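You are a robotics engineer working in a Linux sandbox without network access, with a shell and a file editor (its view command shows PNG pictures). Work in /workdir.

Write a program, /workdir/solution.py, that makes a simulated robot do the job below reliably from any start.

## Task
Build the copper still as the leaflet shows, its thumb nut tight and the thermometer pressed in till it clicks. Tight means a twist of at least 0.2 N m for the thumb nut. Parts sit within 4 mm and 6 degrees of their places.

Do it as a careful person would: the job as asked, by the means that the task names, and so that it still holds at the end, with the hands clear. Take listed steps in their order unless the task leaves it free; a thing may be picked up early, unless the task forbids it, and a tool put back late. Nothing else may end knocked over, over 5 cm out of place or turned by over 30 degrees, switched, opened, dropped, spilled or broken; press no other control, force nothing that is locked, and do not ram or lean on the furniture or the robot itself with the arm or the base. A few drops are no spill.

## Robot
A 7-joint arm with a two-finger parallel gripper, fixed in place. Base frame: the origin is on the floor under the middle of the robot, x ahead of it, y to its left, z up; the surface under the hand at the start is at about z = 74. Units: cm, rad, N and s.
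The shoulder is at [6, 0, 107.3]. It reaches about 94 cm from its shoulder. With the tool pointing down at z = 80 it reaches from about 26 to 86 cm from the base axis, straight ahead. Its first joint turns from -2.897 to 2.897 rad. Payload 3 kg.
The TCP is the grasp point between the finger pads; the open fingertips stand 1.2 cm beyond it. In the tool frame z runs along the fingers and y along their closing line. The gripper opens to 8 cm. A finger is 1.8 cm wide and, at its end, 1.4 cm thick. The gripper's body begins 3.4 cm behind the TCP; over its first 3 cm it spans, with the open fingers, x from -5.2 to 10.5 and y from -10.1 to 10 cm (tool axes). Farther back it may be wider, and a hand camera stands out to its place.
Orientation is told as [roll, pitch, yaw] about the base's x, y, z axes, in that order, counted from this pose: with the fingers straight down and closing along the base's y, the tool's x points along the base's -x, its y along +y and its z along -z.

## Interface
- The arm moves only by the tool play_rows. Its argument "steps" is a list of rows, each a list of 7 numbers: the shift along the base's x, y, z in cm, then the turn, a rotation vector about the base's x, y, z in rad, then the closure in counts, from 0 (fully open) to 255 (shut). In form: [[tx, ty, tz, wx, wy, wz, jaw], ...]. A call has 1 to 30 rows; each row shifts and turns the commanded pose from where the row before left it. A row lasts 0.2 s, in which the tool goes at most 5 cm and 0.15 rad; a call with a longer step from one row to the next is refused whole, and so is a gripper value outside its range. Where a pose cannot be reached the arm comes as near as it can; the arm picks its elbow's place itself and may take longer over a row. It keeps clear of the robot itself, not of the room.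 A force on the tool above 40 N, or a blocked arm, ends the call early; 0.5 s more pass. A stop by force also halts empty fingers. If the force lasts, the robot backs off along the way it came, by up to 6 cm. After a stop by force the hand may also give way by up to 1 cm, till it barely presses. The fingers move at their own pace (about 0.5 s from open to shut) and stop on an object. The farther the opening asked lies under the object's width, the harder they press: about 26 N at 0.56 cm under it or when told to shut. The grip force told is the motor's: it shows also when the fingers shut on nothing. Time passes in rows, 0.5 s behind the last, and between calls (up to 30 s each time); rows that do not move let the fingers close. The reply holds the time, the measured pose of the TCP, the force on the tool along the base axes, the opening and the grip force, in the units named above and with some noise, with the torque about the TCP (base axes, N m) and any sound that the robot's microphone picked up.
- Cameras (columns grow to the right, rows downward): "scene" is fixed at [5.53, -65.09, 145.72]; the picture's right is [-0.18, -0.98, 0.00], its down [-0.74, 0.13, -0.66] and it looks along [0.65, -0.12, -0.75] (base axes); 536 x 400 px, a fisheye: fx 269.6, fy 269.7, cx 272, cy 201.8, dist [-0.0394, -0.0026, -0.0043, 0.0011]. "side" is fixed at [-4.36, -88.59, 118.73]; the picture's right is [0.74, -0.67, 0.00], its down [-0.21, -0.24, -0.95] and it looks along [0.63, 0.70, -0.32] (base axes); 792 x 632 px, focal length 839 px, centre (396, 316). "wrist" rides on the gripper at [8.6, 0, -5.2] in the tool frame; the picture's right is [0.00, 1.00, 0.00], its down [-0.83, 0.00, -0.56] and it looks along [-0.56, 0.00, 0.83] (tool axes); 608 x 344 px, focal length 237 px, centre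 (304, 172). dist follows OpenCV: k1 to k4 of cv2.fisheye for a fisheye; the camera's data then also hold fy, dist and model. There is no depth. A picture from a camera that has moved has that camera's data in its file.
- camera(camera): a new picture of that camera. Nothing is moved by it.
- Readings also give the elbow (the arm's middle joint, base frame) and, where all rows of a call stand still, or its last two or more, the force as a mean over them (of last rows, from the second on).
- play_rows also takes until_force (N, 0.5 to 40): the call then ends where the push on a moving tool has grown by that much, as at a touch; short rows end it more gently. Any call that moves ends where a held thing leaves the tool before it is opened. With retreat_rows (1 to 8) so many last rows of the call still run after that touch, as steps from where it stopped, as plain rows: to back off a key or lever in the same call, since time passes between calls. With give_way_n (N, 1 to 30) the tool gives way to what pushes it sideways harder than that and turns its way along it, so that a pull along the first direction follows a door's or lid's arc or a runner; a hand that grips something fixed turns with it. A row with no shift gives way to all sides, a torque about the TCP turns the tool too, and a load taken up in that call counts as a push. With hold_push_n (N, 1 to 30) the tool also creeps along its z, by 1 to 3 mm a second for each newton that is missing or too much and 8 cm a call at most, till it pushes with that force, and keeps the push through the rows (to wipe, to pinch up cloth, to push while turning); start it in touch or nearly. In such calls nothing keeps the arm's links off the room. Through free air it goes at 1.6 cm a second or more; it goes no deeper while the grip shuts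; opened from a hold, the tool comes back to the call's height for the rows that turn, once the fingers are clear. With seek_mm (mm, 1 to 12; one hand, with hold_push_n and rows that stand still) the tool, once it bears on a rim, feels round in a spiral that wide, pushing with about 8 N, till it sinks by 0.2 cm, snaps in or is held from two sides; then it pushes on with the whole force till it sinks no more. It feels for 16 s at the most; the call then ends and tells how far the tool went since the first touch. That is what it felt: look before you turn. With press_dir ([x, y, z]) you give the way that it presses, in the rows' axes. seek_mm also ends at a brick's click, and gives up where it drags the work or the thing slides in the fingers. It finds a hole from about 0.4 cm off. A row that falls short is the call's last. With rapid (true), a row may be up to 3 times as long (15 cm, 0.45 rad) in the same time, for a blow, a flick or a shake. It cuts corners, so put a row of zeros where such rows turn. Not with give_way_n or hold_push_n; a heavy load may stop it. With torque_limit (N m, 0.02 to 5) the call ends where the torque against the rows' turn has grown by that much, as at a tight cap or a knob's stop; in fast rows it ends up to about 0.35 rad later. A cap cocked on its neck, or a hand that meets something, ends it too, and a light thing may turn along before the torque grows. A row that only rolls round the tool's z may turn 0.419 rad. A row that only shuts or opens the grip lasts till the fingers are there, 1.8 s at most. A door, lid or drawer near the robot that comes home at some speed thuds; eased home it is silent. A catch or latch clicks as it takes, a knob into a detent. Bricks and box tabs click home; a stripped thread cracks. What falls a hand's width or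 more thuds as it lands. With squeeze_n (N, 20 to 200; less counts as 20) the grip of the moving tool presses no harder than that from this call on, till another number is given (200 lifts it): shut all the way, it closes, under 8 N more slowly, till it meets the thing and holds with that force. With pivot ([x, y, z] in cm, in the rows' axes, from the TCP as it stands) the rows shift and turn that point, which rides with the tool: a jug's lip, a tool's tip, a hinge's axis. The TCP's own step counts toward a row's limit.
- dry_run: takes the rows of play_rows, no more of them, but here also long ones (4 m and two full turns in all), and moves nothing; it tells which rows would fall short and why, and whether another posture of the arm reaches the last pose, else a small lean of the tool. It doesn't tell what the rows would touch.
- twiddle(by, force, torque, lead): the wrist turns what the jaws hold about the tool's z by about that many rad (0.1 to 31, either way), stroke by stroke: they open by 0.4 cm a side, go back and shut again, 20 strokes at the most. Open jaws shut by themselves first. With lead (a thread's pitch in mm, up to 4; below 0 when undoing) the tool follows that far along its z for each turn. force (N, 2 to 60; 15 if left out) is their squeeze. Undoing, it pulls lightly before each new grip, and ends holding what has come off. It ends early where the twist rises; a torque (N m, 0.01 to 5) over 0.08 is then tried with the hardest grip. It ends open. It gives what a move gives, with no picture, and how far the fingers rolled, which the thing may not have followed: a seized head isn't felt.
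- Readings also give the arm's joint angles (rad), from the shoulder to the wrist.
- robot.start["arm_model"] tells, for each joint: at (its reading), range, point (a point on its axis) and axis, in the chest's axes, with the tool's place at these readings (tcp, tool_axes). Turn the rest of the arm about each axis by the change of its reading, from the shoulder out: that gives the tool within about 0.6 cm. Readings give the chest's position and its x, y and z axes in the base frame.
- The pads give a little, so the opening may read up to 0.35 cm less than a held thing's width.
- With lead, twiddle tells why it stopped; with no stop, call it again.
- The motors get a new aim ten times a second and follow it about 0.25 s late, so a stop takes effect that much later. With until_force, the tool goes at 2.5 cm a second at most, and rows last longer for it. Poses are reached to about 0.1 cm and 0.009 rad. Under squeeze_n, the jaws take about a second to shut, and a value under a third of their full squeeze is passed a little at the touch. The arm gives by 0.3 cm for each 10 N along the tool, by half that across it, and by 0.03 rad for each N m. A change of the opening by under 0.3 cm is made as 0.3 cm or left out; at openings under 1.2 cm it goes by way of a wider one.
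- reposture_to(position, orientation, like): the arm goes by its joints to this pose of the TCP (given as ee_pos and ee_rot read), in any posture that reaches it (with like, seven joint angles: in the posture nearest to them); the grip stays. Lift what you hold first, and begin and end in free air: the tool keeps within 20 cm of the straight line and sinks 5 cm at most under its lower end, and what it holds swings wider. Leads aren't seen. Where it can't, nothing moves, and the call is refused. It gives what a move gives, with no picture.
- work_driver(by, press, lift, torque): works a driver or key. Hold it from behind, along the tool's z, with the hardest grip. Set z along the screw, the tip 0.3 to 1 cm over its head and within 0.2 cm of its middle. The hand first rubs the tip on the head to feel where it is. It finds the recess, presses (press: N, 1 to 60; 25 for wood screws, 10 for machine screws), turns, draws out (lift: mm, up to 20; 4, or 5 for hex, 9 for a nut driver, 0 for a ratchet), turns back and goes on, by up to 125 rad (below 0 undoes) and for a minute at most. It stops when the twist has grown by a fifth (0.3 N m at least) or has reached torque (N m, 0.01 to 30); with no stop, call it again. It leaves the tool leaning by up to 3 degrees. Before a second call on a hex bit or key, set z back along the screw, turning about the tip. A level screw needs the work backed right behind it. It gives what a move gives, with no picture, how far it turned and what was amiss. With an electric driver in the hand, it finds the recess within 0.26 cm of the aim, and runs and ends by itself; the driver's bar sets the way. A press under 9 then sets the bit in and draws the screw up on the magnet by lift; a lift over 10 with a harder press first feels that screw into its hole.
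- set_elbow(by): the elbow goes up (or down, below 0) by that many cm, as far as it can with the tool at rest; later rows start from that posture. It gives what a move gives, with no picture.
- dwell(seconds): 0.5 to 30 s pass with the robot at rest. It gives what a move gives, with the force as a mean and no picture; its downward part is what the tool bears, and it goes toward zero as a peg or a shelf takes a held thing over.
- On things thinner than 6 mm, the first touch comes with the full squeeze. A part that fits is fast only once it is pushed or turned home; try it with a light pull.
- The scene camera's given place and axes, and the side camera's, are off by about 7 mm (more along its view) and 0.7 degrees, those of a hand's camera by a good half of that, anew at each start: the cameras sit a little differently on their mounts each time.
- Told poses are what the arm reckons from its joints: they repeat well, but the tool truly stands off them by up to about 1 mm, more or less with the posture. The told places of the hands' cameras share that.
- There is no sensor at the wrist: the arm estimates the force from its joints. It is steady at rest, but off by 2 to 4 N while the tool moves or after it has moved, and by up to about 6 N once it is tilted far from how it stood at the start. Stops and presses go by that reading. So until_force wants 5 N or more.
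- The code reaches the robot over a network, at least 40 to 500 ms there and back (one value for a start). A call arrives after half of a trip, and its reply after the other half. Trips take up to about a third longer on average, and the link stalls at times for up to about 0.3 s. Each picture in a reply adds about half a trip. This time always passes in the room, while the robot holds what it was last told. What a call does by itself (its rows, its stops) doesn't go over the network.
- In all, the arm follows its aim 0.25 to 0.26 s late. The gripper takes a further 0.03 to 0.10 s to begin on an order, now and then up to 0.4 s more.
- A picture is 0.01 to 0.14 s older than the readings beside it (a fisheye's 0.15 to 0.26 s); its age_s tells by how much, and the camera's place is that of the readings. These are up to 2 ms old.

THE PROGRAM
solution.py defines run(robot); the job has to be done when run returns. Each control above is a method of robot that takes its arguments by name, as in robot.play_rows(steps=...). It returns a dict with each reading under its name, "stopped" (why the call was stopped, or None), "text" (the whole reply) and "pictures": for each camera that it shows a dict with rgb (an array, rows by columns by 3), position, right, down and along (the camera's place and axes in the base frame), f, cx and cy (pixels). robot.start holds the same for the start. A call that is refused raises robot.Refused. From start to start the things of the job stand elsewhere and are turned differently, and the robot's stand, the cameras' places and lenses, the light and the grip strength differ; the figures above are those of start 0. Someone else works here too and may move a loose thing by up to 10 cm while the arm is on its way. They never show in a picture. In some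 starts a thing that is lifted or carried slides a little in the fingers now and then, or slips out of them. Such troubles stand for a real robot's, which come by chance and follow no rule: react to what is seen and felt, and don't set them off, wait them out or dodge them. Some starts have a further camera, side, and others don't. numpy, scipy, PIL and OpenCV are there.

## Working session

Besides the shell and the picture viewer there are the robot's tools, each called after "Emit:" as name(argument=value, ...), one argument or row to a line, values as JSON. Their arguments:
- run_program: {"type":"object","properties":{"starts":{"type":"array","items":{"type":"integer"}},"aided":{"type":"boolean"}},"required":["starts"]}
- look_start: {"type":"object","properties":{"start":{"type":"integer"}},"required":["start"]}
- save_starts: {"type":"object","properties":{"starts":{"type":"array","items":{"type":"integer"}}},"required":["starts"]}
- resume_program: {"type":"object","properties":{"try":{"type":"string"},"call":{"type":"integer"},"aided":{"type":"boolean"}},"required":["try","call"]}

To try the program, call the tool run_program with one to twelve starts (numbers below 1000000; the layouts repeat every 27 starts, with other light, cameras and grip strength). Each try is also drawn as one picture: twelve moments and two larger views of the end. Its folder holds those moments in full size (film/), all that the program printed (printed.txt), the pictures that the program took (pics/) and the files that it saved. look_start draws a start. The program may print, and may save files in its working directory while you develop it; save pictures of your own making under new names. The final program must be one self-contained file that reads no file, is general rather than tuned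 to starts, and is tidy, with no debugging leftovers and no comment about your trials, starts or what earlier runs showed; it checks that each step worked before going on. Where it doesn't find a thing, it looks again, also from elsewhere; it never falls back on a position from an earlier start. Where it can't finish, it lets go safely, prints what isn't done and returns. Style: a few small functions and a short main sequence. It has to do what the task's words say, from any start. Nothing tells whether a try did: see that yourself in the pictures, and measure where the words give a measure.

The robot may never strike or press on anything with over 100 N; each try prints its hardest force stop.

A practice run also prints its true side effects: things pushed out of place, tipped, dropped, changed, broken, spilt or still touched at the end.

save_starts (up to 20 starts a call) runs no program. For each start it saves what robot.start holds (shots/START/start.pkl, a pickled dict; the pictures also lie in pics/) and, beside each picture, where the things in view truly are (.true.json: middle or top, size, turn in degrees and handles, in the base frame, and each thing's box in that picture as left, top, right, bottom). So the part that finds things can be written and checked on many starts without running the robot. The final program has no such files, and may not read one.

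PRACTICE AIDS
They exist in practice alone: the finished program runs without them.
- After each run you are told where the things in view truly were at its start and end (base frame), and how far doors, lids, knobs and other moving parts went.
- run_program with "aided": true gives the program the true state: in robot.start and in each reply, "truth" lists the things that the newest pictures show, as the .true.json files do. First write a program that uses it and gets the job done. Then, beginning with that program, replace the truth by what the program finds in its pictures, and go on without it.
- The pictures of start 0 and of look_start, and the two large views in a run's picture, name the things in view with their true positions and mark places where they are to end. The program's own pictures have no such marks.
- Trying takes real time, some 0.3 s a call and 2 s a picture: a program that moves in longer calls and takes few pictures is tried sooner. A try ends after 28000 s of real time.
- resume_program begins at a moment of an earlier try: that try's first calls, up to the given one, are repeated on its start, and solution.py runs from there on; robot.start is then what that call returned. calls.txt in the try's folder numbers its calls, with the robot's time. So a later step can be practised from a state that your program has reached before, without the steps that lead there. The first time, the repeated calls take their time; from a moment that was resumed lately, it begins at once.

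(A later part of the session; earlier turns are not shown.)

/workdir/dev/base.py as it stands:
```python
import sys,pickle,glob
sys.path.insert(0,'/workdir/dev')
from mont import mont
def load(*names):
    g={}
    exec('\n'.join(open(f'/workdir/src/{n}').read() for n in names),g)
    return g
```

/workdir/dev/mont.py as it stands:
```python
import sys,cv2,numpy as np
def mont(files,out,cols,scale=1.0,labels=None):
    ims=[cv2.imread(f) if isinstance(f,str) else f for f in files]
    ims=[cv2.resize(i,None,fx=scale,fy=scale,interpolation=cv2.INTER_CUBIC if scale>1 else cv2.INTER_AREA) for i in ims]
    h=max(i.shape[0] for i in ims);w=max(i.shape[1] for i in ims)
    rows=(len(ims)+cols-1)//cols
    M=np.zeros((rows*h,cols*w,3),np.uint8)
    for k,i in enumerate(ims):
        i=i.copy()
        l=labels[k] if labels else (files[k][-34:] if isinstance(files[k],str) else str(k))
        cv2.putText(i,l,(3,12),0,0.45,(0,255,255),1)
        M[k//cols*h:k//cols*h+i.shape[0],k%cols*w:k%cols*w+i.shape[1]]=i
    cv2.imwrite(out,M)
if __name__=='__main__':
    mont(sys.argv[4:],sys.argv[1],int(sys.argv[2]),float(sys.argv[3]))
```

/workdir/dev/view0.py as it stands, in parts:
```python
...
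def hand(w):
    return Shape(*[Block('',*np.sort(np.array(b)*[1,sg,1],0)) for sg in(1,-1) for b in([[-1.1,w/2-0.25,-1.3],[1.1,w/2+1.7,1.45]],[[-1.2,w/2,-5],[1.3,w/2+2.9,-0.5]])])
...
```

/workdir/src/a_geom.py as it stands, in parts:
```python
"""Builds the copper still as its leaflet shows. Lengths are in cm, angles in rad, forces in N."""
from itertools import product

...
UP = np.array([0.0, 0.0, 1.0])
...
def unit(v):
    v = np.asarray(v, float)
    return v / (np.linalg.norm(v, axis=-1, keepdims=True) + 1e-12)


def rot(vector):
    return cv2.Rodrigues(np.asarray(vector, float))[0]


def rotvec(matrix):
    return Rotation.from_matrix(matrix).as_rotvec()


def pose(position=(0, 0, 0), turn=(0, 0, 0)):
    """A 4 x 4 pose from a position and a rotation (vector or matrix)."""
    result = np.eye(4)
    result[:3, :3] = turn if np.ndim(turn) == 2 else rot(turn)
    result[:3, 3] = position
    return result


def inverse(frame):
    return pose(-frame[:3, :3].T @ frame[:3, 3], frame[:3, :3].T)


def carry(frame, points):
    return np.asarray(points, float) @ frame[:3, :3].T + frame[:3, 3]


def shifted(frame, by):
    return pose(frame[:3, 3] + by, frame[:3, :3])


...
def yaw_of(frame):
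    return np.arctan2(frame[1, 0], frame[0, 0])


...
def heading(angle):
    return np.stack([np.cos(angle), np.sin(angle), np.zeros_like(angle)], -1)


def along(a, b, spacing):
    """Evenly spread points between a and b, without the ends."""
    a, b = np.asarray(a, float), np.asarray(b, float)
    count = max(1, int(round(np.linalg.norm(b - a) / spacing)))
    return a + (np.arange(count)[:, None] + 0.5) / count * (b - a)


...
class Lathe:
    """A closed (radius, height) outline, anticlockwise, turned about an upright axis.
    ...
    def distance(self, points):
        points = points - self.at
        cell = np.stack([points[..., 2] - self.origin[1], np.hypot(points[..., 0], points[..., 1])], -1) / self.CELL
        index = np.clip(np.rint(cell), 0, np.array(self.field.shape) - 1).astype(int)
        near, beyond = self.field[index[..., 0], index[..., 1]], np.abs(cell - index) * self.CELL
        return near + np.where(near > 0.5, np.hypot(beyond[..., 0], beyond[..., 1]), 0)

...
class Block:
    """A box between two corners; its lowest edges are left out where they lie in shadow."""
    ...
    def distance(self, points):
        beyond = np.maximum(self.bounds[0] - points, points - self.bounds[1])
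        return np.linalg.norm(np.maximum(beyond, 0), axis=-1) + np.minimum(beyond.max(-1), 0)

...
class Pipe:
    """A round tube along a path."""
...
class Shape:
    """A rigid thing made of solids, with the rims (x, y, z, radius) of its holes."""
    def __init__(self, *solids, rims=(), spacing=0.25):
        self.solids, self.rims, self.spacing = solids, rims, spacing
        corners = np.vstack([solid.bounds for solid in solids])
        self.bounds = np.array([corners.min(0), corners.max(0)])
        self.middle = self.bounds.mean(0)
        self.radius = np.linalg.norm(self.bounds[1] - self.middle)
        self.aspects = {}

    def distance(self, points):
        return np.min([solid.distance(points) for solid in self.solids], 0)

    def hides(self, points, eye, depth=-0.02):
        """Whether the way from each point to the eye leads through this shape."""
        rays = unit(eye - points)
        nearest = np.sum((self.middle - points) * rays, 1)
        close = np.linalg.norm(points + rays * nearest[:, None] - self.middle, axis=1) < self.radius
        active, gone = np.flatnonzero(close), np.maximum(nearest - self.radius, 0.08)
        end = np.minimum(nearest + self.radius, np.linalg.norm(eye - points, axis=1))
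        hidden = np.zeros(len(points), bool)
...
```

View /workdir/start0/pics/000_wrist.png

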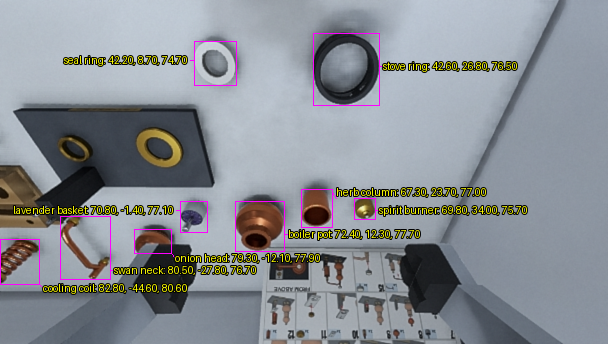

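```bash
cd /workdir; python dev/plot.py > /dev/null; python -c "
import pickle,numpy as np
A=pickle.load(open('dev/allT.pkl','rb'))
for s in range(27):
    T=A[s]
    print(s,len(T),[ (n.split()[-1],int(np.hypot(t['centre'][0]-6,t['centre'][1]))) for n,t in T.items() if np.hypot(t['centre'][0]-6,t['centre'][1])>78 or np.hypot(t['centre'][0]-6,t['centre'][1])<33], T.get('still base',{}).get('centre'))
"
```

```text
0 14 [('coil', 88), ('neck', 79)] None
1 14 [('ring', 82), ('basket', 78), ('head', 87), ('neck', 84)] None
2 16 [('bracket', 78)] None
3 16 [('bracket', 79)] None
4 14 [('basket', 78)] None
5 14 [('bracket', 86), ('neck', 85), ('thermometer', 78)] None
6 14 [('burner', 32)] None
7 16 [('basket', 84), ('jacket', 87)] [61.5, -5.0, 80.6]
8 16 [('head', 78), ('bottle', 27)] [51.5, 5.0, 80.6]
9 15 [('ring', 81), ('bottle', 25)] [51.5, 5.0, 80.6]
10 15 [('ring', 81), ('jacket', 78), ('nut', 83)] [61.5, 0.0, 80.6]
11 15 [('neck', 80)] [5.0, -51.5, 80.6]
12 14 [('pot', 84), ('head', 80), ('coil', 81), ('neck', 87)] None
13 16 [] [51.5, 5.0, 80.6]
14 16 [('nut', 79)] [56.5, 5.0, 80.6]
15 16 [('bottle', 25)] [51.5, 0.0, 80.6]
16 16 [('coil', 29)] None
17 16 [('bracket', 86), ('neck', 88)] [56.5, -10.0, 80.6]
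18 15 [('burner', 86), ('column', 85), ('head', 79), ('bracket', 79)] [66.5, 5.0, 80.6]
19 16 [('jacket', 78)] [51.5, -10.0, 80.6]
20 16 [('head', 83)] [56.5, -5.0, 80.6]
21 15 [('burner', 32), ('bottle', 79), ('jacket', 79)] [40.0, -40.0, 80.6]
22 15 [('pot', 80)] [61.5, 5.0, 80.6]
23 15 [] [56.5, 5.0, 80.6]
24 16 [('burner', 84), ('pot', 78), ('dial', 32), ('timer', 32)] None
25 15 [('ring', 31), ('head', 78)] [56.5, 5.0, 80.6]
26 16 [('column', 31)] [51.5, -10.0, 80.6]
```

View /workdir/dev/v/m.png

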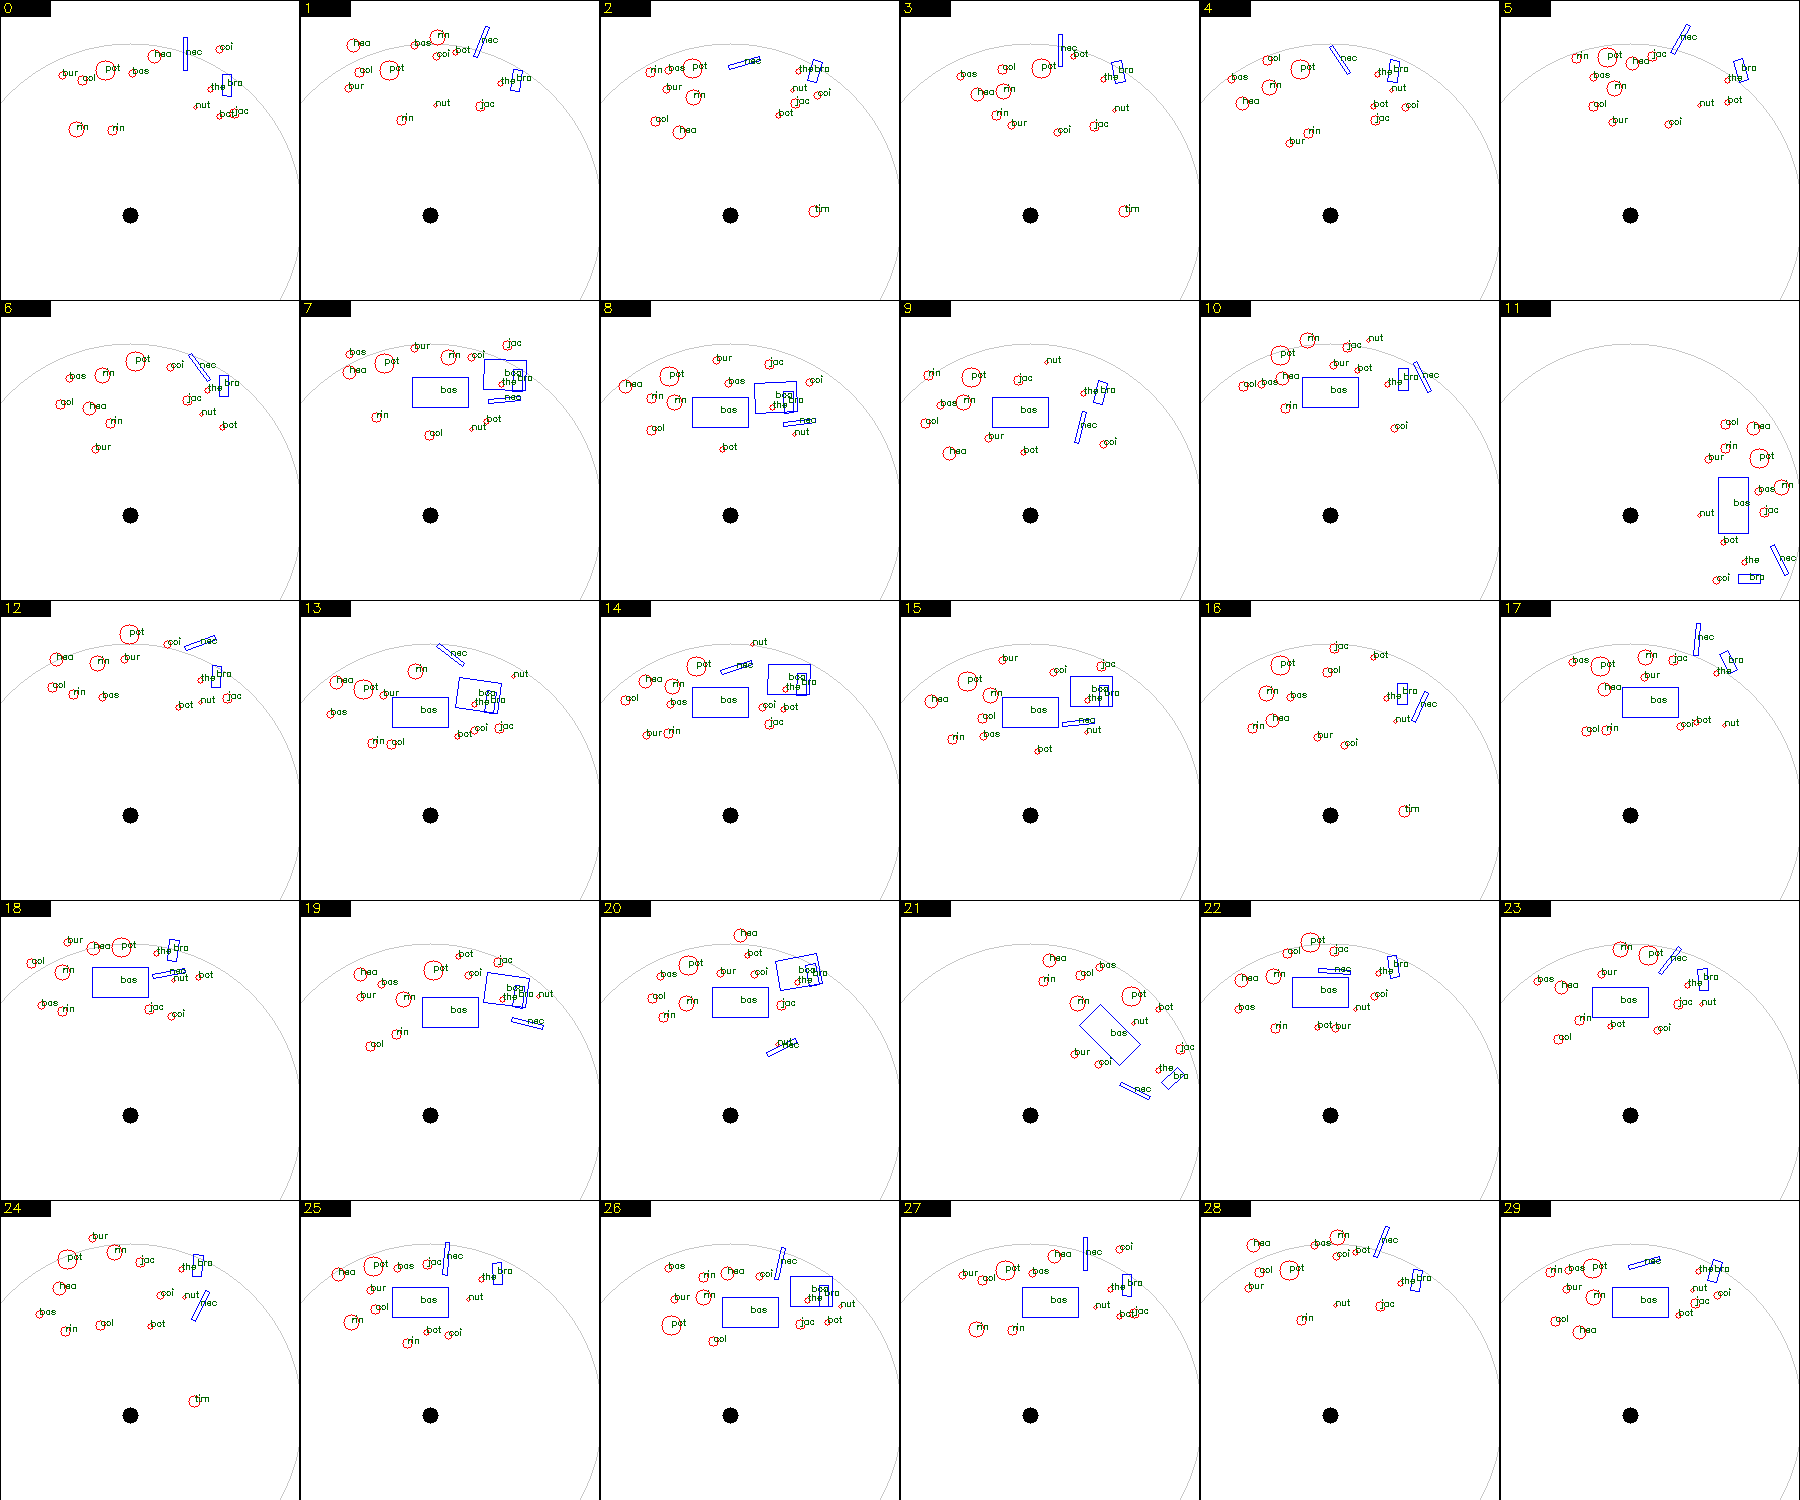

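```bash
cd /workdir; python -c "
import pickle,numpy as np
np.set_printoptions(precision=3,suppress=True)
for s in (0,11):
    d=pickle.load(open(f'shots/{s}/start.pkl','rb'))
    print(d.keys())
    for k,v in d['arm_model'].items(): print(k,np.array(v).tolist())
    print(d['ee_pos'],d['ee_rot'],d['elbow'],d['chest position'],d['chest axes'])
print(d['text'])
"; sed -n 80,140p solution.py; cat dev/sfit.py
```

```text
dict_keys(['stopped', 'text', 'clock', 'ee_pos', 'ee_rot', 'contact_force', 'torque', 'gripper_width', 'finger_force', 'joint angles', 'elbow', 'chest position', 'chest axes', 'pictures', 'arm_model'])
at [0.47421, -0.34907, 0.02985, 2.43945, 0.01082, 1.05208, 0.49655]
range [[-2.86234, 2.86234], [-1.72788, 1.72788], [-2.86234, 2.86234], [0.10472, 3.03687], [-2.86234, 2.86234], [-0.57596, 3.12414], [-3.64774, 2.07694]]
point [[6.0, 0.0, 0.0], [6.0, 0.0, 0.0], [-3.62, -4.94, 29.69], [3.16, -1.18, 32.51], [36.03, 16.73, 20.61], [36.03, 16.73, 20.61], [43.76, 20.91, 9.9]]
axis [[0.0, 0.0, 1.0], [-0.4566, 0.8897, 0.0], [-0.3043, -0.1562, 0.9397], [-0.4813, 0.8765, -0.0102], [0.7633, 0.4133, -0.4965], [-0.4766, 0.8791, -0.0008], [-0.0004, -0.0011, -1.0]]
slides [False, False, False, False, False, False, False]
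tcp [43.76, 20.9, -0.1]
tool_axes [[-1.0, -0.0003, 0.0004], [-0.0003, 1.0, -0.0011], [-0.0004, -0.0011, -1.0]]
[43.75, 20.92, 107.21] [-0.002, 0.0, 0.0] [3.2, -1.22, 139.8] [-0.0, -0.02, 107.31] [[1.0, 0.0, 0.0], [0.0, 1.0, 0.0], [0.0, 0.0, 1.0]]
dict_keys(['stopped', 'text', 'clock', 'ee_pos', 'ee_rot', 'contact_force', 'torque', 'gripper_width', 'finger_force', 'joint angles', 'elbow', 'chest position', 'chest axes', 'pictures', 'arm_model'])
at [-1.42541, -0.02705, -0.01484, 2.11132, -0.0007, 1.05627, -1.4392]
range [[-2.86234, 2.86234], [-1.72788, 1.72788], [-2.86234, 2.86234], [0.10472, 3.03687], [-2.86234, 2.86234], [-0.57596, 3.12414], [-3.64774, 2.07694]]
point [[6.0, 0.0, 0.0], [6.0, 0.0, 0.0], [5.88, 0.85, 31.59], [6.95, -7.33, 31.81], [11.83, -44.51, 20.13], [11.83, -44.51, 20.13], [12.98, -53.25, 9.44]]
axis [[0.0, 0.0, 1.0], [0.9895, 0.1448, 0.0], [-0.0039, 0.0268, 0.9996], [0.9915, 0.1301, 0.0004], [0.1135, -0.8636, -0.4912], [0.9915, 0.1304, -0.0003], [-0.0001, -0.0011, -1.0]]
slides [False, False, False, False, False, False, False]
tcp [12.98, -53.26, -0.56]
tool_axes [[-1.0, 0.0008, 0.0001], [0.0008, 1.0, -0.0011], [-0.0001, -0.0011, -1.0]]
[12.95, -53.27, 106.73] [-0.001, 0.0, -0.002] [6.9, -7.31, 139.1] [0.01, 0.02, 107.29] [[1.0, -0.0002, 0.0], [0.0002, 1.0, 0.0], [0.0, 0.0, 1.0]]
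clock: 0.0
ee_pos: [12.95, -53.27, 106.73]
ee_rot: [-0.001, 0.0, -0.002]
contact_force: [0.0, 0.0, 0.0]
torque: [0.0, 0.0, 0.0]
gripper_width: 8.0
finger_force: 0.0
joint angles: [-1.426, -0.026, -0.016, 2.112, 0.0, 1.056, -1.44]
elbow: [6.9, -7.31, 139.1]
chest position: [0.01, 0.02, 107.29]
chest axes: [[1.0, -0.0002, 0.0], [0.0002, 1.0, 0.0], [0.0, 0.0, 1.0]]
def run(robot):
    A=Arm(robot)
    for t in robot.start['truth']: T[t['name']]=t
    az=np.arctan2(A.p[1],A.p[0]-6)
    A.go(*polar(az,40,112,-0.15))
    A.last=robot.set_elbow(by=20); print(A.last['joint angles'])
    shot(A,'first')
    for d in (-0.6,-1.2,0.6):
        if 'still base' in T: break
        A.go(*polar(az+d,40,112,-0.15)); shot(A,'first')
    b=T['still base']; n=np.radians(b['yaw']+90); n=(n+np.pi)%(2*np.pi)-np.pi
    for r,pitch,ds in ((34,-0.2,(0.66,0,-0.66)),(58,-0.1,(-0.55,0,0.55))):
        for d in ds:
            A.go(*polar(n+d,r,110,pitch)); shot(A,'survey')
    c=np.array(b['centre']); az=np.arctan2(c[1],c[0]-6); r=np.hypot(c[1],c[0]-6)
    for yaw in (-1.5,-0.5,0.5,1.5,2.6):
        A.go(*polar(az,r,93,0,yaw)); still(A); shot(A,'cal')
    A.go(*polar(az,r-8,93,0,1.0))
    A.go(*polar(az,r-12,92,0.35,0)); still(A); shot(A,'cal')
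    A.go(*polar(az,r+8,95,-0.45,0)); shot(A,'cal')
    for k in range(3):
        still(A,2); c=A.pic(); print(A.last['ee_pos'],A.last['ee_rot'],c['position'],c['right'])
    pickle.dump((LOG,T),open('log.pkl','wb'))
from base import *
globals().update(load('a_geom.py','../dev/view0.py'))
from scipy.spatial import cKDTree
np.set_printoptions(precision=3,suppress=True,linewidth=200)
def raw(shape,eye,sp):
    found=[e for s in shape.solids for e in s.edges(eye,sp)]
    for *c,r in shape.rims:
        a=along([0],[2*np.pi],min(0.4,sp/r))[:,0]; found.append((c+r*heading(a),heading(a+np.pi/2)))
    return [np.vstack(c) for c in zip(*found)]
def sfit(mk,p,sig,groups,reaches=(8,5,3,2,1.5),msig=0,psig=(0,0,0,0,0,0),verbose=True):
    """groups: list of dict(views,F,mount,others). shape parameters p shared, prior sig"""
    p0=np.array(p,float);p=p0.copy();sig=np.broadcast_to(sig,p.shape).astype(float);n=len(p)
    psig=np.array(psig,float); ms=np.array([.5,.5,.7,.01,.01,.01])*msig
    for g in groups: g['d']=np.zeros(6); g.setdefault('F0',g['F'].copy())
    def Fof(g,d): return shifted(turned(g['F0'],d[3:]),d[:3])
    for reach in reaches:
        S=mk(p);h=0.02
        Sp=[mk(p+h*np.eye(n)[i]) if sig[i]>0 else None for i in range(n)]
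        N=n+12*len(groups);H=np.zeros((N,N));b=np.zeros(N);allr=[]
        for gi,g in enumerate(groups):
            F=g['F']=Fof(g,g['d'])
            for v in g['views']:
                v.mount=g['mount']
                P,px,nr=visible(v,S,F,g.get('others',()),getattr(v,'w',8.0))
                if len(P)<5: continue
                off,st=v.match(px,nr,reach)
                J=np.zeros((len(P),N));eye=carry(inverse(F),v.cam()[:3,3])
                Q0,T0=raw(S,eye,0.03);k0=cKDTree(Q0).query(P)[1]
                for i in range(n):
                    if Sp[i] is None: continue
                    Q,T=raw(Sp[i],eye,0.03);dd,k=cKDTree(Q).query(P)
                    D=Q[k]-P;D-=T[k]*np.sum(D*T[k],1)[:,None]
                    D0=Q0[k0]-P;D0-=T0[k0]*np.sum(D0*T0[k0],1)[:,None]
                    J[:,i]=np.sum((v.project(carry(F,P+D-D0))-px)*nr,1)/h*(dd<0.06)
                for i in range(6):
                    e=np.eye(6)[i]*1e-3
                    J[:,n+12*gi+i]=np.sum((v.project(carry(F,P),v.cam(g['mount']+e))-px)*nr,1)/1e-3
                    J[:,n+12*gi+6+i]=np.sum((v.project(carry(Fof(g,g['d']+e),P))-px)*nr,1)/1e-3
                w=np.minimum(st/0.15,1)**2/(1+(off/(0.35*reach))**2)**2/4
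                H+=J.T@(J*w[:,None]);b+=J.T@(w*off);allr.append(off[st>0.1])
        x=np.r_[p-p0,np.concatenate([np.r_[g['mount'],g['d']] for g in groups])]
        sg=np.r_[sig,np.tile(np.r_[ms,psig],len(groups))];fr=sg>0
        dx=np.zeros(N);dx[fr]=np.linalg.solve(H[fr][:,fr]+np.diag(1/sg[fr]**2),b[fr]-x[fr]/sg[fr]**2)
        p=p+dx[:n]
        for gi,g in enumerate(groups):
            g['mount']=g['mount']+dx[n+12*gi:n+12*gi+6];g['d']=g['d']+dx[n+12*gi+6:n+12*gi+12];g['F']=Fof(g,g['d'])
            for v in g['views']: v.mount=g['mount']
        if verbose: print(reach,'median abs',np.median(np.abs(np.concatenate(allr))).round(3))
    return p
```

```bash
cd /workdir; python -c "
import sys; sys.path.insert(0,'dev')
from mont import mont
S=list(range(27))+[54,1000,1001]
mont([f'shots/{s}/pics/000_wrist.png' for s in S],'dev/v/m.png',5,0.6,[str(s) for s in S])
"
```

```text
(no output)
```

View /workdir/dev/v/m.png

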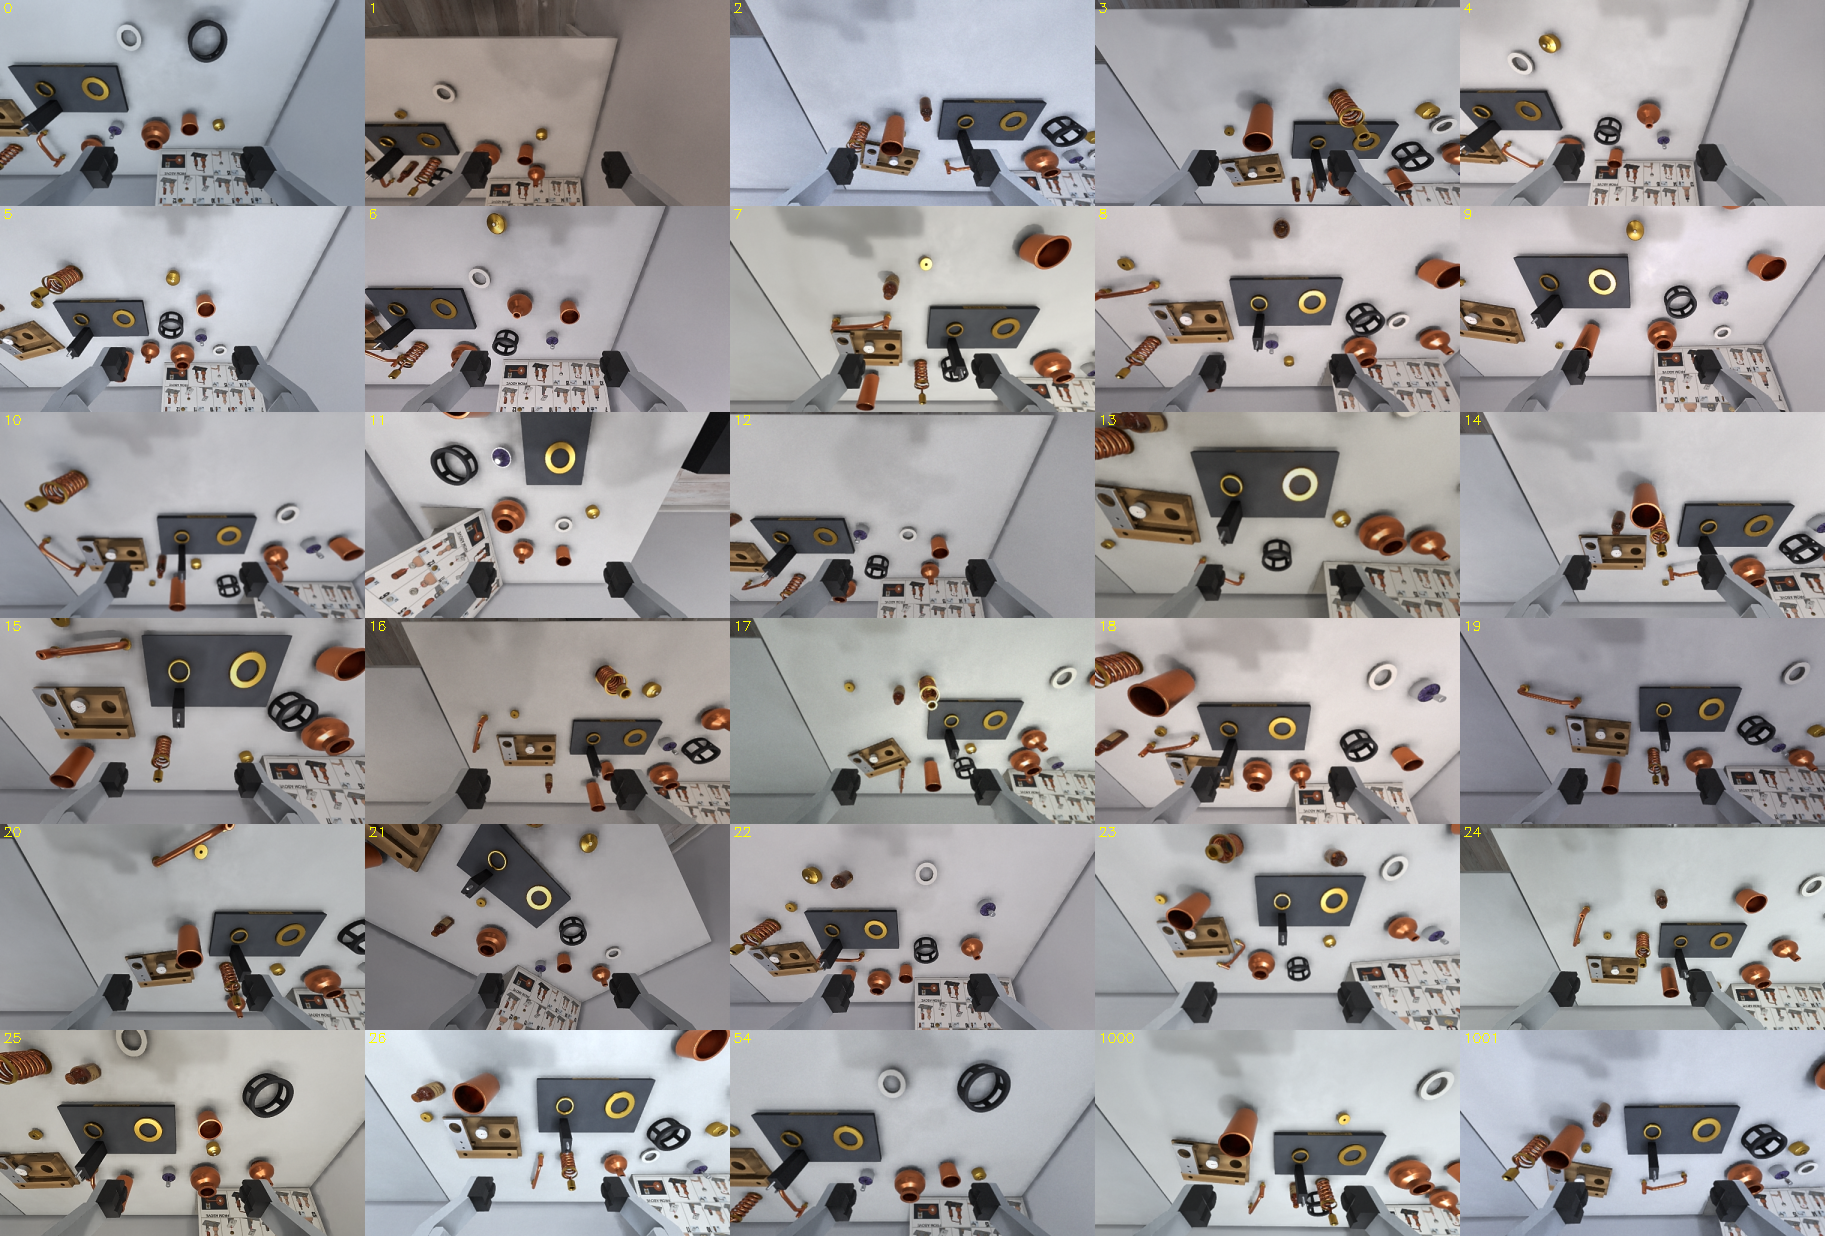

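```bash
cd /workdir; python - <<'EOF'
s=open('src/a_geom.py').read()
s=s.replace('''        self.aspects = {}

''','''        self.aspects = {}

    @cached_property
    def cloud(self):
        """Points spread over the surface."""
        step = 2.2 * self.spacing
        points = grid(*(np.arange(low - step / 2, high + step, step) for low, high in self.bounds.T))
        points = points[np.abs(self.distance(points) - 0.3 * step) < 0.6 * step]
        slope = unit(np.stack([self.distance(points + e) - self.distance(points - e) for e in 0.1 * np.eye(3)], 1))
        return np.float32(points - slope * self.distance(points)[:, None])

''')
s=s.replace('''def along(a''','''def wrapped(angle):
    return (angle + np.pi) % (2 * np.pi) - np.pi


def grid(*axes):
    return np.stack(np.meshgrid(*axes, indexing="ij"), -1).reshape(-1, len(axes))


def along(a''')
s=s.replace("from itertools import product","from dataclasses import dataclass\nfrom functools import cached_property\nfrom itertools import product")
open('src/a_geom.py','w').write(s)
EOF
cat > src/b_kit.py <<'EOF'


# ------------------------------------------------------------------ the kit

TABLE = 74.0


@dataclass
class Part:
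    """A part's shape (origin under its foot), where it is held, and its seat in the axes of what it sits on."""
    shape: Shape
    on: str = None
    seat: tuple = (0, 0, 0)
    depth: float = 0.0          # how far it goes down into or over its seat
    grip: tuple = (0, 0, 0)
    width: float = 0.0
    round: bool = True


def spigot(x):
    return Lathe("brass", [(0, 0), (.4, 0), (.6, .4), (.6, 1.1), (1.03, 1.1), (1.03, 1.65), (0, 1.65)], (x, 0))


KIT = {
    "base": Part(Shape(
        Block("dark", [-14, -7.5, 0], [14, 7.5, 1.8]), Block("dark", [5.93, 2.67, 1.8], [8.07, 6.74, 11.4]),
        Lathe("brass", [(2.13, 1.8), (3.64, 1.8), (3.64, 2.3, 1), (2.13, 2.3, 1)], (-7, -1.2)),
        Lathe("brass", [(1.7, 1.8), (2.29, 1.8), (2.29, 2.85, 1), (1.7, 2.85, 1)], (7, -1.2)),
        Lathe("steel", [(0, 11.4), (.29, 11.4), (.29, 13.2), (0, 13.2)], (7, 3.8)),
        Lathe("steel", [(0, 11.4), (.23, 11.4), (.23, 12.4), (0, 12.4)], (7, 6)), spacing=0.3), round=False),
    "board": Part(Shape(
        Block("wood", [-10.5, -7.5, 0], [10.5, 7.5, .6]), Block("wood", [-10, -6.8, .6], [0, -.8, 3.4]),
        Block("wood", [-9.5, 3, .6], [9.5, 6.6, 2.6]), spacing=0.35), round=False),
    "leaflet": Part(Shape(Block("white", [-21.3, 0, -.3], [21.3, 30.7, 0], True), spacing=0.7), round=False),
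    "burner": Part(Shape(Lathe("brass", [
        (0, 0), (1.85, 0), (1.96, .15), (1.95, 2.26, 1), (.85, 2.65), (.85, 2.9), (.35, 3.1), (.3, 3.3), (0, 3.3)])),
        "base", (-7, -1.2, 1.8), 0.5, (0, 0, 2.05), 3.95),
    "stove": Part(Shape(
        Lathe("dark", [(3.38, 3.9), (4.24, 3.88), (4.15, 5), (3.4, 4.94)]),
        Lathe("dark", [(3.9, 0), (4.18, 0), (4.24, 1.22), (3.77, 1.21)])),
        "base", (-7, -1.2, 1.8), 3.5, (0, 3.8, 4.6), 0.85),
    "pot": Part(Shape(Lathe("copper", [
        (0, 0), (3.23, 0), (4.39, 1), (4.83, 2), (4.94, 3), (4.72, 4), (3.93, 5), (3.06, 5.8), (2.38, 6.2),
        (2.44, 7.1), (2.81, 7.24), (2.88, 7.5, 1), (2.07, 7.5, 1), (2.05, 1), (0, 1)])),
        "stove", (0, 0, 4.4), 0.6, (0, 0, 7.5), 5.7),
    "seal": Part(Shape(Lathe("white", [(1.86, 0), (2, 0), (2, .9), (2.82, .9), (2.82, 1.4, 1), (1.79, 1.4, 1)])),
        "pot", (0, 0, 6.6), 0.9, (0, 0, 1.7), 5.65),
    "column": Part(Shape(Lathe("copper", [
        (1.4, 0), (1.65, 0), (1.65, 1), (2.56, 1.2), (2.61, 5.5), (2.77, 5.53), (2.78, 5.96), (2.37, 6, 1),
        (2.3, 1.4), (1.4, 1.2)])),
        "seal", (0, 0, .4), 1.0, (0, 0, 5.6), 5.55),
    "basket": Part(Shape(
        Lathe("purple", [(0, 0), (2.14, 0), (2.2, 2.79), (2.09, 2.95, 1), (0, 2.8)]),
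        Lathe("steel", [(0, 2.8), (.3, 2.8), (.3, 4.8), (.68, 4.8), (.68, 6.2), (0, 6.2)])),
        "column", (0, 0, 1.4), 4.6, (0, 0, 6.0), 1.35),
    "head": Part(Shape(Lathe("copper", [
        (0, 0), (2.08, 0), (2.22, .9), (2.77, 1.2), (3.5, 2.1), (3.66, 2.9), (3.37, 3.8), (2.42, 4.8), (1.25, 5.6),
        (1.08, 6), (1.09, 7.8, 1), (.73, 7.8, 1), (.65, 6), (0, 6)])),
        "column", (0, 0, 5.1), 2.6, (0, 0, 7.2), 2.15),
    "bottle": Part(Shape(Lathe("amber", [
        (0, 0), (1.33, 0), (1.54, .2), (1.59, 5.19), (1.28, 5.87), (.98, 6.28), (.86, 7.9), (0, 7.9)])),
        "base", (7, -1.2, 1.8), 1.1, (0, 0, 7.5), 1.8),
    "bracket": Part(Shape(Block("steel", [-2.4, -5.4, 0], [2.4, 5.4, .8], True),
                          rims=[(0, -2.75, .8, 1.65), (0, 2.25, .8, .32), (0, 4.45, .8, .32)]),
        "base", (7, 1.55, 11.4), 1.8, (0, 1.5, .7), 4.8, False),
    "nut": Part(Shape(Lathe("brass", [(.3, 0), (.8, 0), (.8, .4), (1.33, .4), (1.33, 1.6, 1), (.3, 1.6, 1)])),
        "base", (7, 3.8, 12.2), 1.0, (0, 0, 1.55), 2.65),
    "jacket": Part(Shape(Lathe("copper", [
        (0, 0), (.35, 0), (.35, 1.4), (1.6, 1.4), (1.6, 2.4), (2.76, 2.29), (2.79, 11.3), (2.92, 11.4),
        (2.92, 11.77), (2.57, 11.8, 1), (2.5, 2.8), (0, 2.8)])),
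        "bracket", (0, -2.75, -1.6), 2.4, (0, 0, 11.4), 5.85),
    "coil": Part(Shape(
        Lathe("copper", [(0, 0), (2.39, 0), (2.39, .4), (2.18, .5), (2.18, 7.3), (0, 7.3)]),
        Lathe("brass", [(2.15, 7.7), (2.41, 7.7), (2.41, 8.2), (2.15, 8.2)]),
        Lathe("brass", [(0, 10.5), (.5, 10.5), (1.08, 10.95), (1.08, 13.1, 1), (.66, 13.1, 1), (.6, 11.5), (0, 11.5)])),
        "jacket", (0, 0, 2.8), 9.0, (0, 0, 12.3), 2.15),
    "neck": Part(Shape(
        spigot(-7), spigot(7),
        Lathe("copper", [(0, 1.65), (.78, 1.65), (.78, 5.4, 1), (.33, 5.4, 1), (.3, 4), (0, 4)], (-7, 0)),
        Pipe("copper", .55, [(-7, 0, 2.9), (-4, 0, 4.4), (4.4, 0, 4.4), (6.2, 0, 4.1), (6.9, 0, 3.3), (7, 0, 1.6)])),
        "head", (7, 0, 6.7), 1.1, (0, 0, 4.4), 1.1, False),
    "thermometer": Part(Shape(Lathe("white", [(0, 0), (.25, 0), (.25, 1.75), (1.56, 1.75), (1.56, 3, 1), (0, 3)])),
        "neck", (-7, 0, 4.0), 1.4, (0, 0, 2.9), 3.15),
}
STEPS = [name for name, part in KIT.items() if part.on]
EOF
cat > src/d_plan.py <<'EOF'


# ------------------------------------------------------------------ reach and room

SHOULDER = np.array([6.0, 0.0, 107.3])
DOWN = pose(turn=np.diag([-1.0, 1.0, -1.0]))
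UPPER_ARM, FOREARM, FULL_STRETCH = 32.66, 39.28, 70.8
ROOMY = 4.0
BODY = np.float32([[[-2.3, -1, -5], [2.3, 10.2, -3.4]], [[-3.1, -1, -10.7], [3.1, 10.2, -5]],
                   [[-5.2, -1, -9], [0, 4, -4.4]], [[6.8, -1, -8.7], [10.8, 1.6, -4.3]],
                   [[0, -1, -10.7], [7, 0.9, -6.5]], [[-8, -1, -15], [4.5, 8, -10.7]]])


def fingers(opening):
    """Boxes round one finger, in the tool's axes. Like BODY they stand for both sides of the hand."""
    return np.float32([[[-0.9, 0, -0.6], [0.9, 1.4, 1.2]], [[-1, 0, -2], [1, 2.1, -0.6]],
                       [[-1.1, 0, -3.4], [1.1, 2.8, -2]]]) + np.float32([0, opening / 2, 0])


def box_distance(boxes, points):
    x, y, z = points[..., 0], np.abs(points[..., 1]), points[..., 2]
    squares = [sum(np.square(value - np.clip(value, low, high)) for value, low, high in zip((x, y, z), *box))
               for box in boxes]
    return np.sqrt(np.min(squares, 0))


class Posture:
    """How the arm stands, elbow up, for an array of tool poses."""

    def __init__(self, tools):
        ahead = tools[:, :3, 2]
        self.hub = tools[:, :3, 3] - 20.7 * ahead
        self.across = unit(np.cross(UP, self.hub - SHOULDER))
        for _ in range(4):
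            out = unit(np.cross(ahead, self.across))
            self.wrist = self.hub - 8.8 * out
            span = self.wrist - SHOULDER
            self.stretch = length = np.linalg.norm(span, axis=1)
            bearing, rise = np.arctan2(span[:, 1], span[:, 0]), np.arcsin(span[:, 2] / length)
            upper, fore = (np.arccos(np.clip((a * a + length ** 2 - b * b) / (2 * a * length), -1, 1))
                           for a, b in ((UPPER_ARM, FOREARM), (FOREARM, UPPER_ARM)))
            lift, dip = rise + upper, rise - fore - 0.212
            forward = np.cos(dip)[:, None] * heading(bearing) + np.sin(dip)[:, None] * UP
            side, hinge = heading(bearing + np.pi / 2), np.cross(forward, ahead)
            self.across = unit(hinge * np.sign(np.sum(hinge * side, 1))[:, None] + 0.15 * side)
        self.elbow = SHOULDER + UPPER_ARM * (np.cos(lift)[:, None] * heading(bearing) + np.sin(lift)[:, None] * UP)
        roll = angle_about(ahead, out, -tools[:, :3, 0])
        self.joints = np.stack([bearing, 1.315 - lift, 0 * lift, lift + 0.255 - dip,
                                angle_about(forward, side, self.across), angle_about(self.across, forward, ahead),
                                wrapped(roll + 0.785) - 0.785], 1)
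        self.reachable = ((length < FULL_STRETCH) & (length > 24) & (self.joints[:, 5] > -0.45)
                          & (np.abs(self.joints[:, 6] + 0.785) < 2.6))

    def links(self):
        """The arm behind the hand as capsules: two ends and a radius."""
        return [(self.elbow, self.wrist, 7.0), (self.wrist - 7 * self.across, self.wrist + 7 * self.across, 5.5),
                (self.hub, self.hub, 7.0)]


def angle_about(axis, a, b):
    return np.arctan2(np.sum(np.cross(a, b) * axis, -1), np.sum(a * b, -1))


def gaps(tools, opening, places, load=None):
    """Free room by tool pose, by thing (the table and wall last) and by mover: fingers, the rest of the arm,
    and the load, which is a part's name with its pose in the tool's axes."""
    result = np.full((len(tools), len(places) + 1, 3), ROOMY)
    turns, origins = np.float32(tools[:, :3, :3]), np.float32(tools[:, None, :3, 3])
    links = Posture(tools).links()
    for k, (name, place) in enumerate(places.items()):
        shape = KIT[name].shape
        cloud, middle = np.float32(carry(place, shape.cloud)), np.float32(carry(place, shape.middle))
        centres = ((middle - origins) @ turns)[:, 0]
        for mover, boxes in enumerate((fingers(opening), BODY)):
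            near = box_distance(boxes, centres) < shape.radius + ROOMY
            result[near, k, mover] = box_distance(boxes, (cloud - origins[near]) @ turns[near]).min(1, initial=ROOMY)
        for a, b, radius in links:
            near = np.minimum(a[:, 2], b[:, 2]) - radius < cloud[:, 2].max() + ROOMY
            offsets, line = cloud[::5] - a[near, None], (b - a)[near, None]
            share = np.clip(np.sum(offsets * line, -1) / (np.sum(line * line, -1) + 1e-6), 0, 1)
            gap = np.linalg.norm(offsets - share[..., None] * line, axis=-1).min(1, initial=np.inf) - radius
            result[near, k, 1] = np.minimum(result[near, k, 1], gap)
        if load:
            held, frames = KIT[load[0]].shape, inverse(place) @ tools @ load[1]
            near = shape.distance(frames[:, :3, :3] @ held.middle + frames[:, :3, 3]) < held.radius + ROOMY
            points = held.cloud[::2] @ frames[near, :3, :3].transpose(0, 2, 1) + frames[near, None, :3, 3]
            result[near, k, 2] = shape.distance(points).min(1, initial=ROOMY)
    outlines = [corners_of(fingers(opening)), corners_of(BODY)]
    if load:
        outlines.append(carry(load[1], KIT[load[0]].shape.cloud[::2]))
    for mover, outline in enumerate(outlines):
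        points = outline @ turns.transpose(0, 2, 1) + origins
        room = points[..., 2] - TABLE
        if "leaflet" in places:
            room = np.minimum(room, 17 - (points - places["leaflet"][:3, 3]) @ np.cross(UP, places["leaflet"][:3, 0]))
        result[:, -1, mover] = room.min(1, initial=ROOMY)
    return result


def corners_of(boxes):
    return np.vstack([grid(box[:, 0], box[1, 1] * np.array([-1, 1]), box[:, 2]) for box in boxes])


def polar(tool):
    """A tool pose as bearing, radius and height about the shoulder, spin against the bearing, and lean."""
    x, y = tool[:2, 3] - SHOULDER[:2]
    level = (tool @ DOWN)[:3, :3]
    bearing, yaw = np.arctan2(y, x), 2 * np.arctan2(*Rotation.from_matrix(level).as_quat()[2:])
    lean = rotvec(rot(-yaw * UP) @ level)
    return np.array([bearing, np.hypot(x, y), tool[2, 3], wrapped(yaw - bearing - 0.785) + 0.785, *lean[:2]])


def from_polar(bearing, radius, height, spin=0.0, roll=0.0, pitch=0.0):
    position = SHOULDER * [1, 1, 0] + radius * heading(bearing) + height * UP
    return pose(position, (bearing + spin) * UP) @ pose(turn=(roll, pitch, 0)) @ DOWN


def arch(start, goal, height):
    """Tool poses up to a height, round the shoulder and down again, drawn in where the arm is too short."""
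    a, b = polar(start), polar(goal)
    knots = [a, *(np.where(np.arange(6) == 2, max(height, end[2]), end) for end in (a, b)), b]
    path = [a]
    for first, second in zip(knots, knots[1:]):
        change = np.abs(second - first)
        count = max(np.linalg.norm(change[:3] * [max(a[1], b[1]), 1, 1]) / 3,
                    np.hypot(change[0] + change[3], np.hypot(*change[4:])) / 0.13)
        path.extend(np.linspace(first, second, int(np.ceil(count)) + 1)[1:])
    path = np.array(path)
    excess = Posture(np.array([from_polar(*values) for values in path])).stretch - FULL_STRETCH
    path[:, 1] -= 1.1 * np.maximum(excess - max(excess[0], excess[-1], 0), 0)
    return np.array([from_polar(*values) for values in path])


def route(start, goal, opening, places, load=None):
    """The lowest arch between two tool poses that keeps well clear of everything, or None."""
    best, best_room = None, 0.5
    for height in np.arange(min(start[2, 3], goal[2, 3]), 128, 3.0):
        path = arch(start, goal, height)
        room = gaps(path, opening, places, load).min((1, 2))
        aside = np.min([np.linalg.norm(path[:, :2, 3] - end[:2, 3], axis=1)
                        + 10 * np.linalg.norm(path[:, :3, 0] - end[:3, 0], axis=1) for end in (start, goal)], 0)
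        least = np.min(room + np.maximum(2.5 - aside, 0) * (room > 0.1))
        if least > 2.5:
            return path
        if least > best_room:
            best, best_room = path, least
    return best


# ------------------------------------------------------------------ choice of grasps

def opening_for(name, margin=0.6):
    return min(8.0, KIT[name].width + 2 * margin)


def grasps(name):
    """Tool poses in the part's axes, each with a cost that grows with its lean."""
    part = KIT[name]
    for pitch in np.radians([0, 8, -8, 16, -16, 24, -24, 32, -32, 40, -40]):
        higher = 0.9 * abs(np.sin(pitch)) + 1.2 * (np.cos(pitch) - 1)
        yield 12 * pitch ** 2 + abs(pitch), pose(part.grip + higher * UP, (0, pitch, 0)) @ DOWN


def stance(name, place, grasp, places):
    """The best way to stand with this grasp at a part's place: its cost and the part's pose, spun if it is round."""
    spins = [0, np.pi] if not KIT[name].round else np.radians(np.arange(0, 360, 15))
    if KIT[name].round:
        spins = spins + np.arctan2(place[1, 3], place[0, 3] - SHOULDER[0]) - yaw_of(place)
    else:
        spins = [0]
    frames = np.array([place @ pose(turn=spin * UP) for spin in spins])
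    posture = Posture(frames @ grasp)
    cost = 0.1 * posture.joints[:, 6] ** 2 + posture.joints[:, 4] ** 2 + np.exp(posture.stretch - FULL_STRETCH)
    cost[~posture.reachable] = np.inf
    others = {other: where for other, where in places.items() if other != name}
    for lift in (0, 4, 9):
        alive = np.isfinite(cost)
        if alive.any():
            room = gaps(shifted(np.eye(4), lift * UP) @ frames[alive] @ grasp, opening_for(name), others)
            tight = (room[..., 0] < 0.03) | (room[..., 1] < 0.3)
            crowding = 2 * np.exp(-room[..., 0] / 0.4) + 6 * np.exp(-room[..., 1] / 0.8)
            cost[alive] += np.where(tight.any(1), np.inf, crowding.sum(1))
    return cost.min(), frames[cost.argmin()]
EOF
```

```text
(no output)
```

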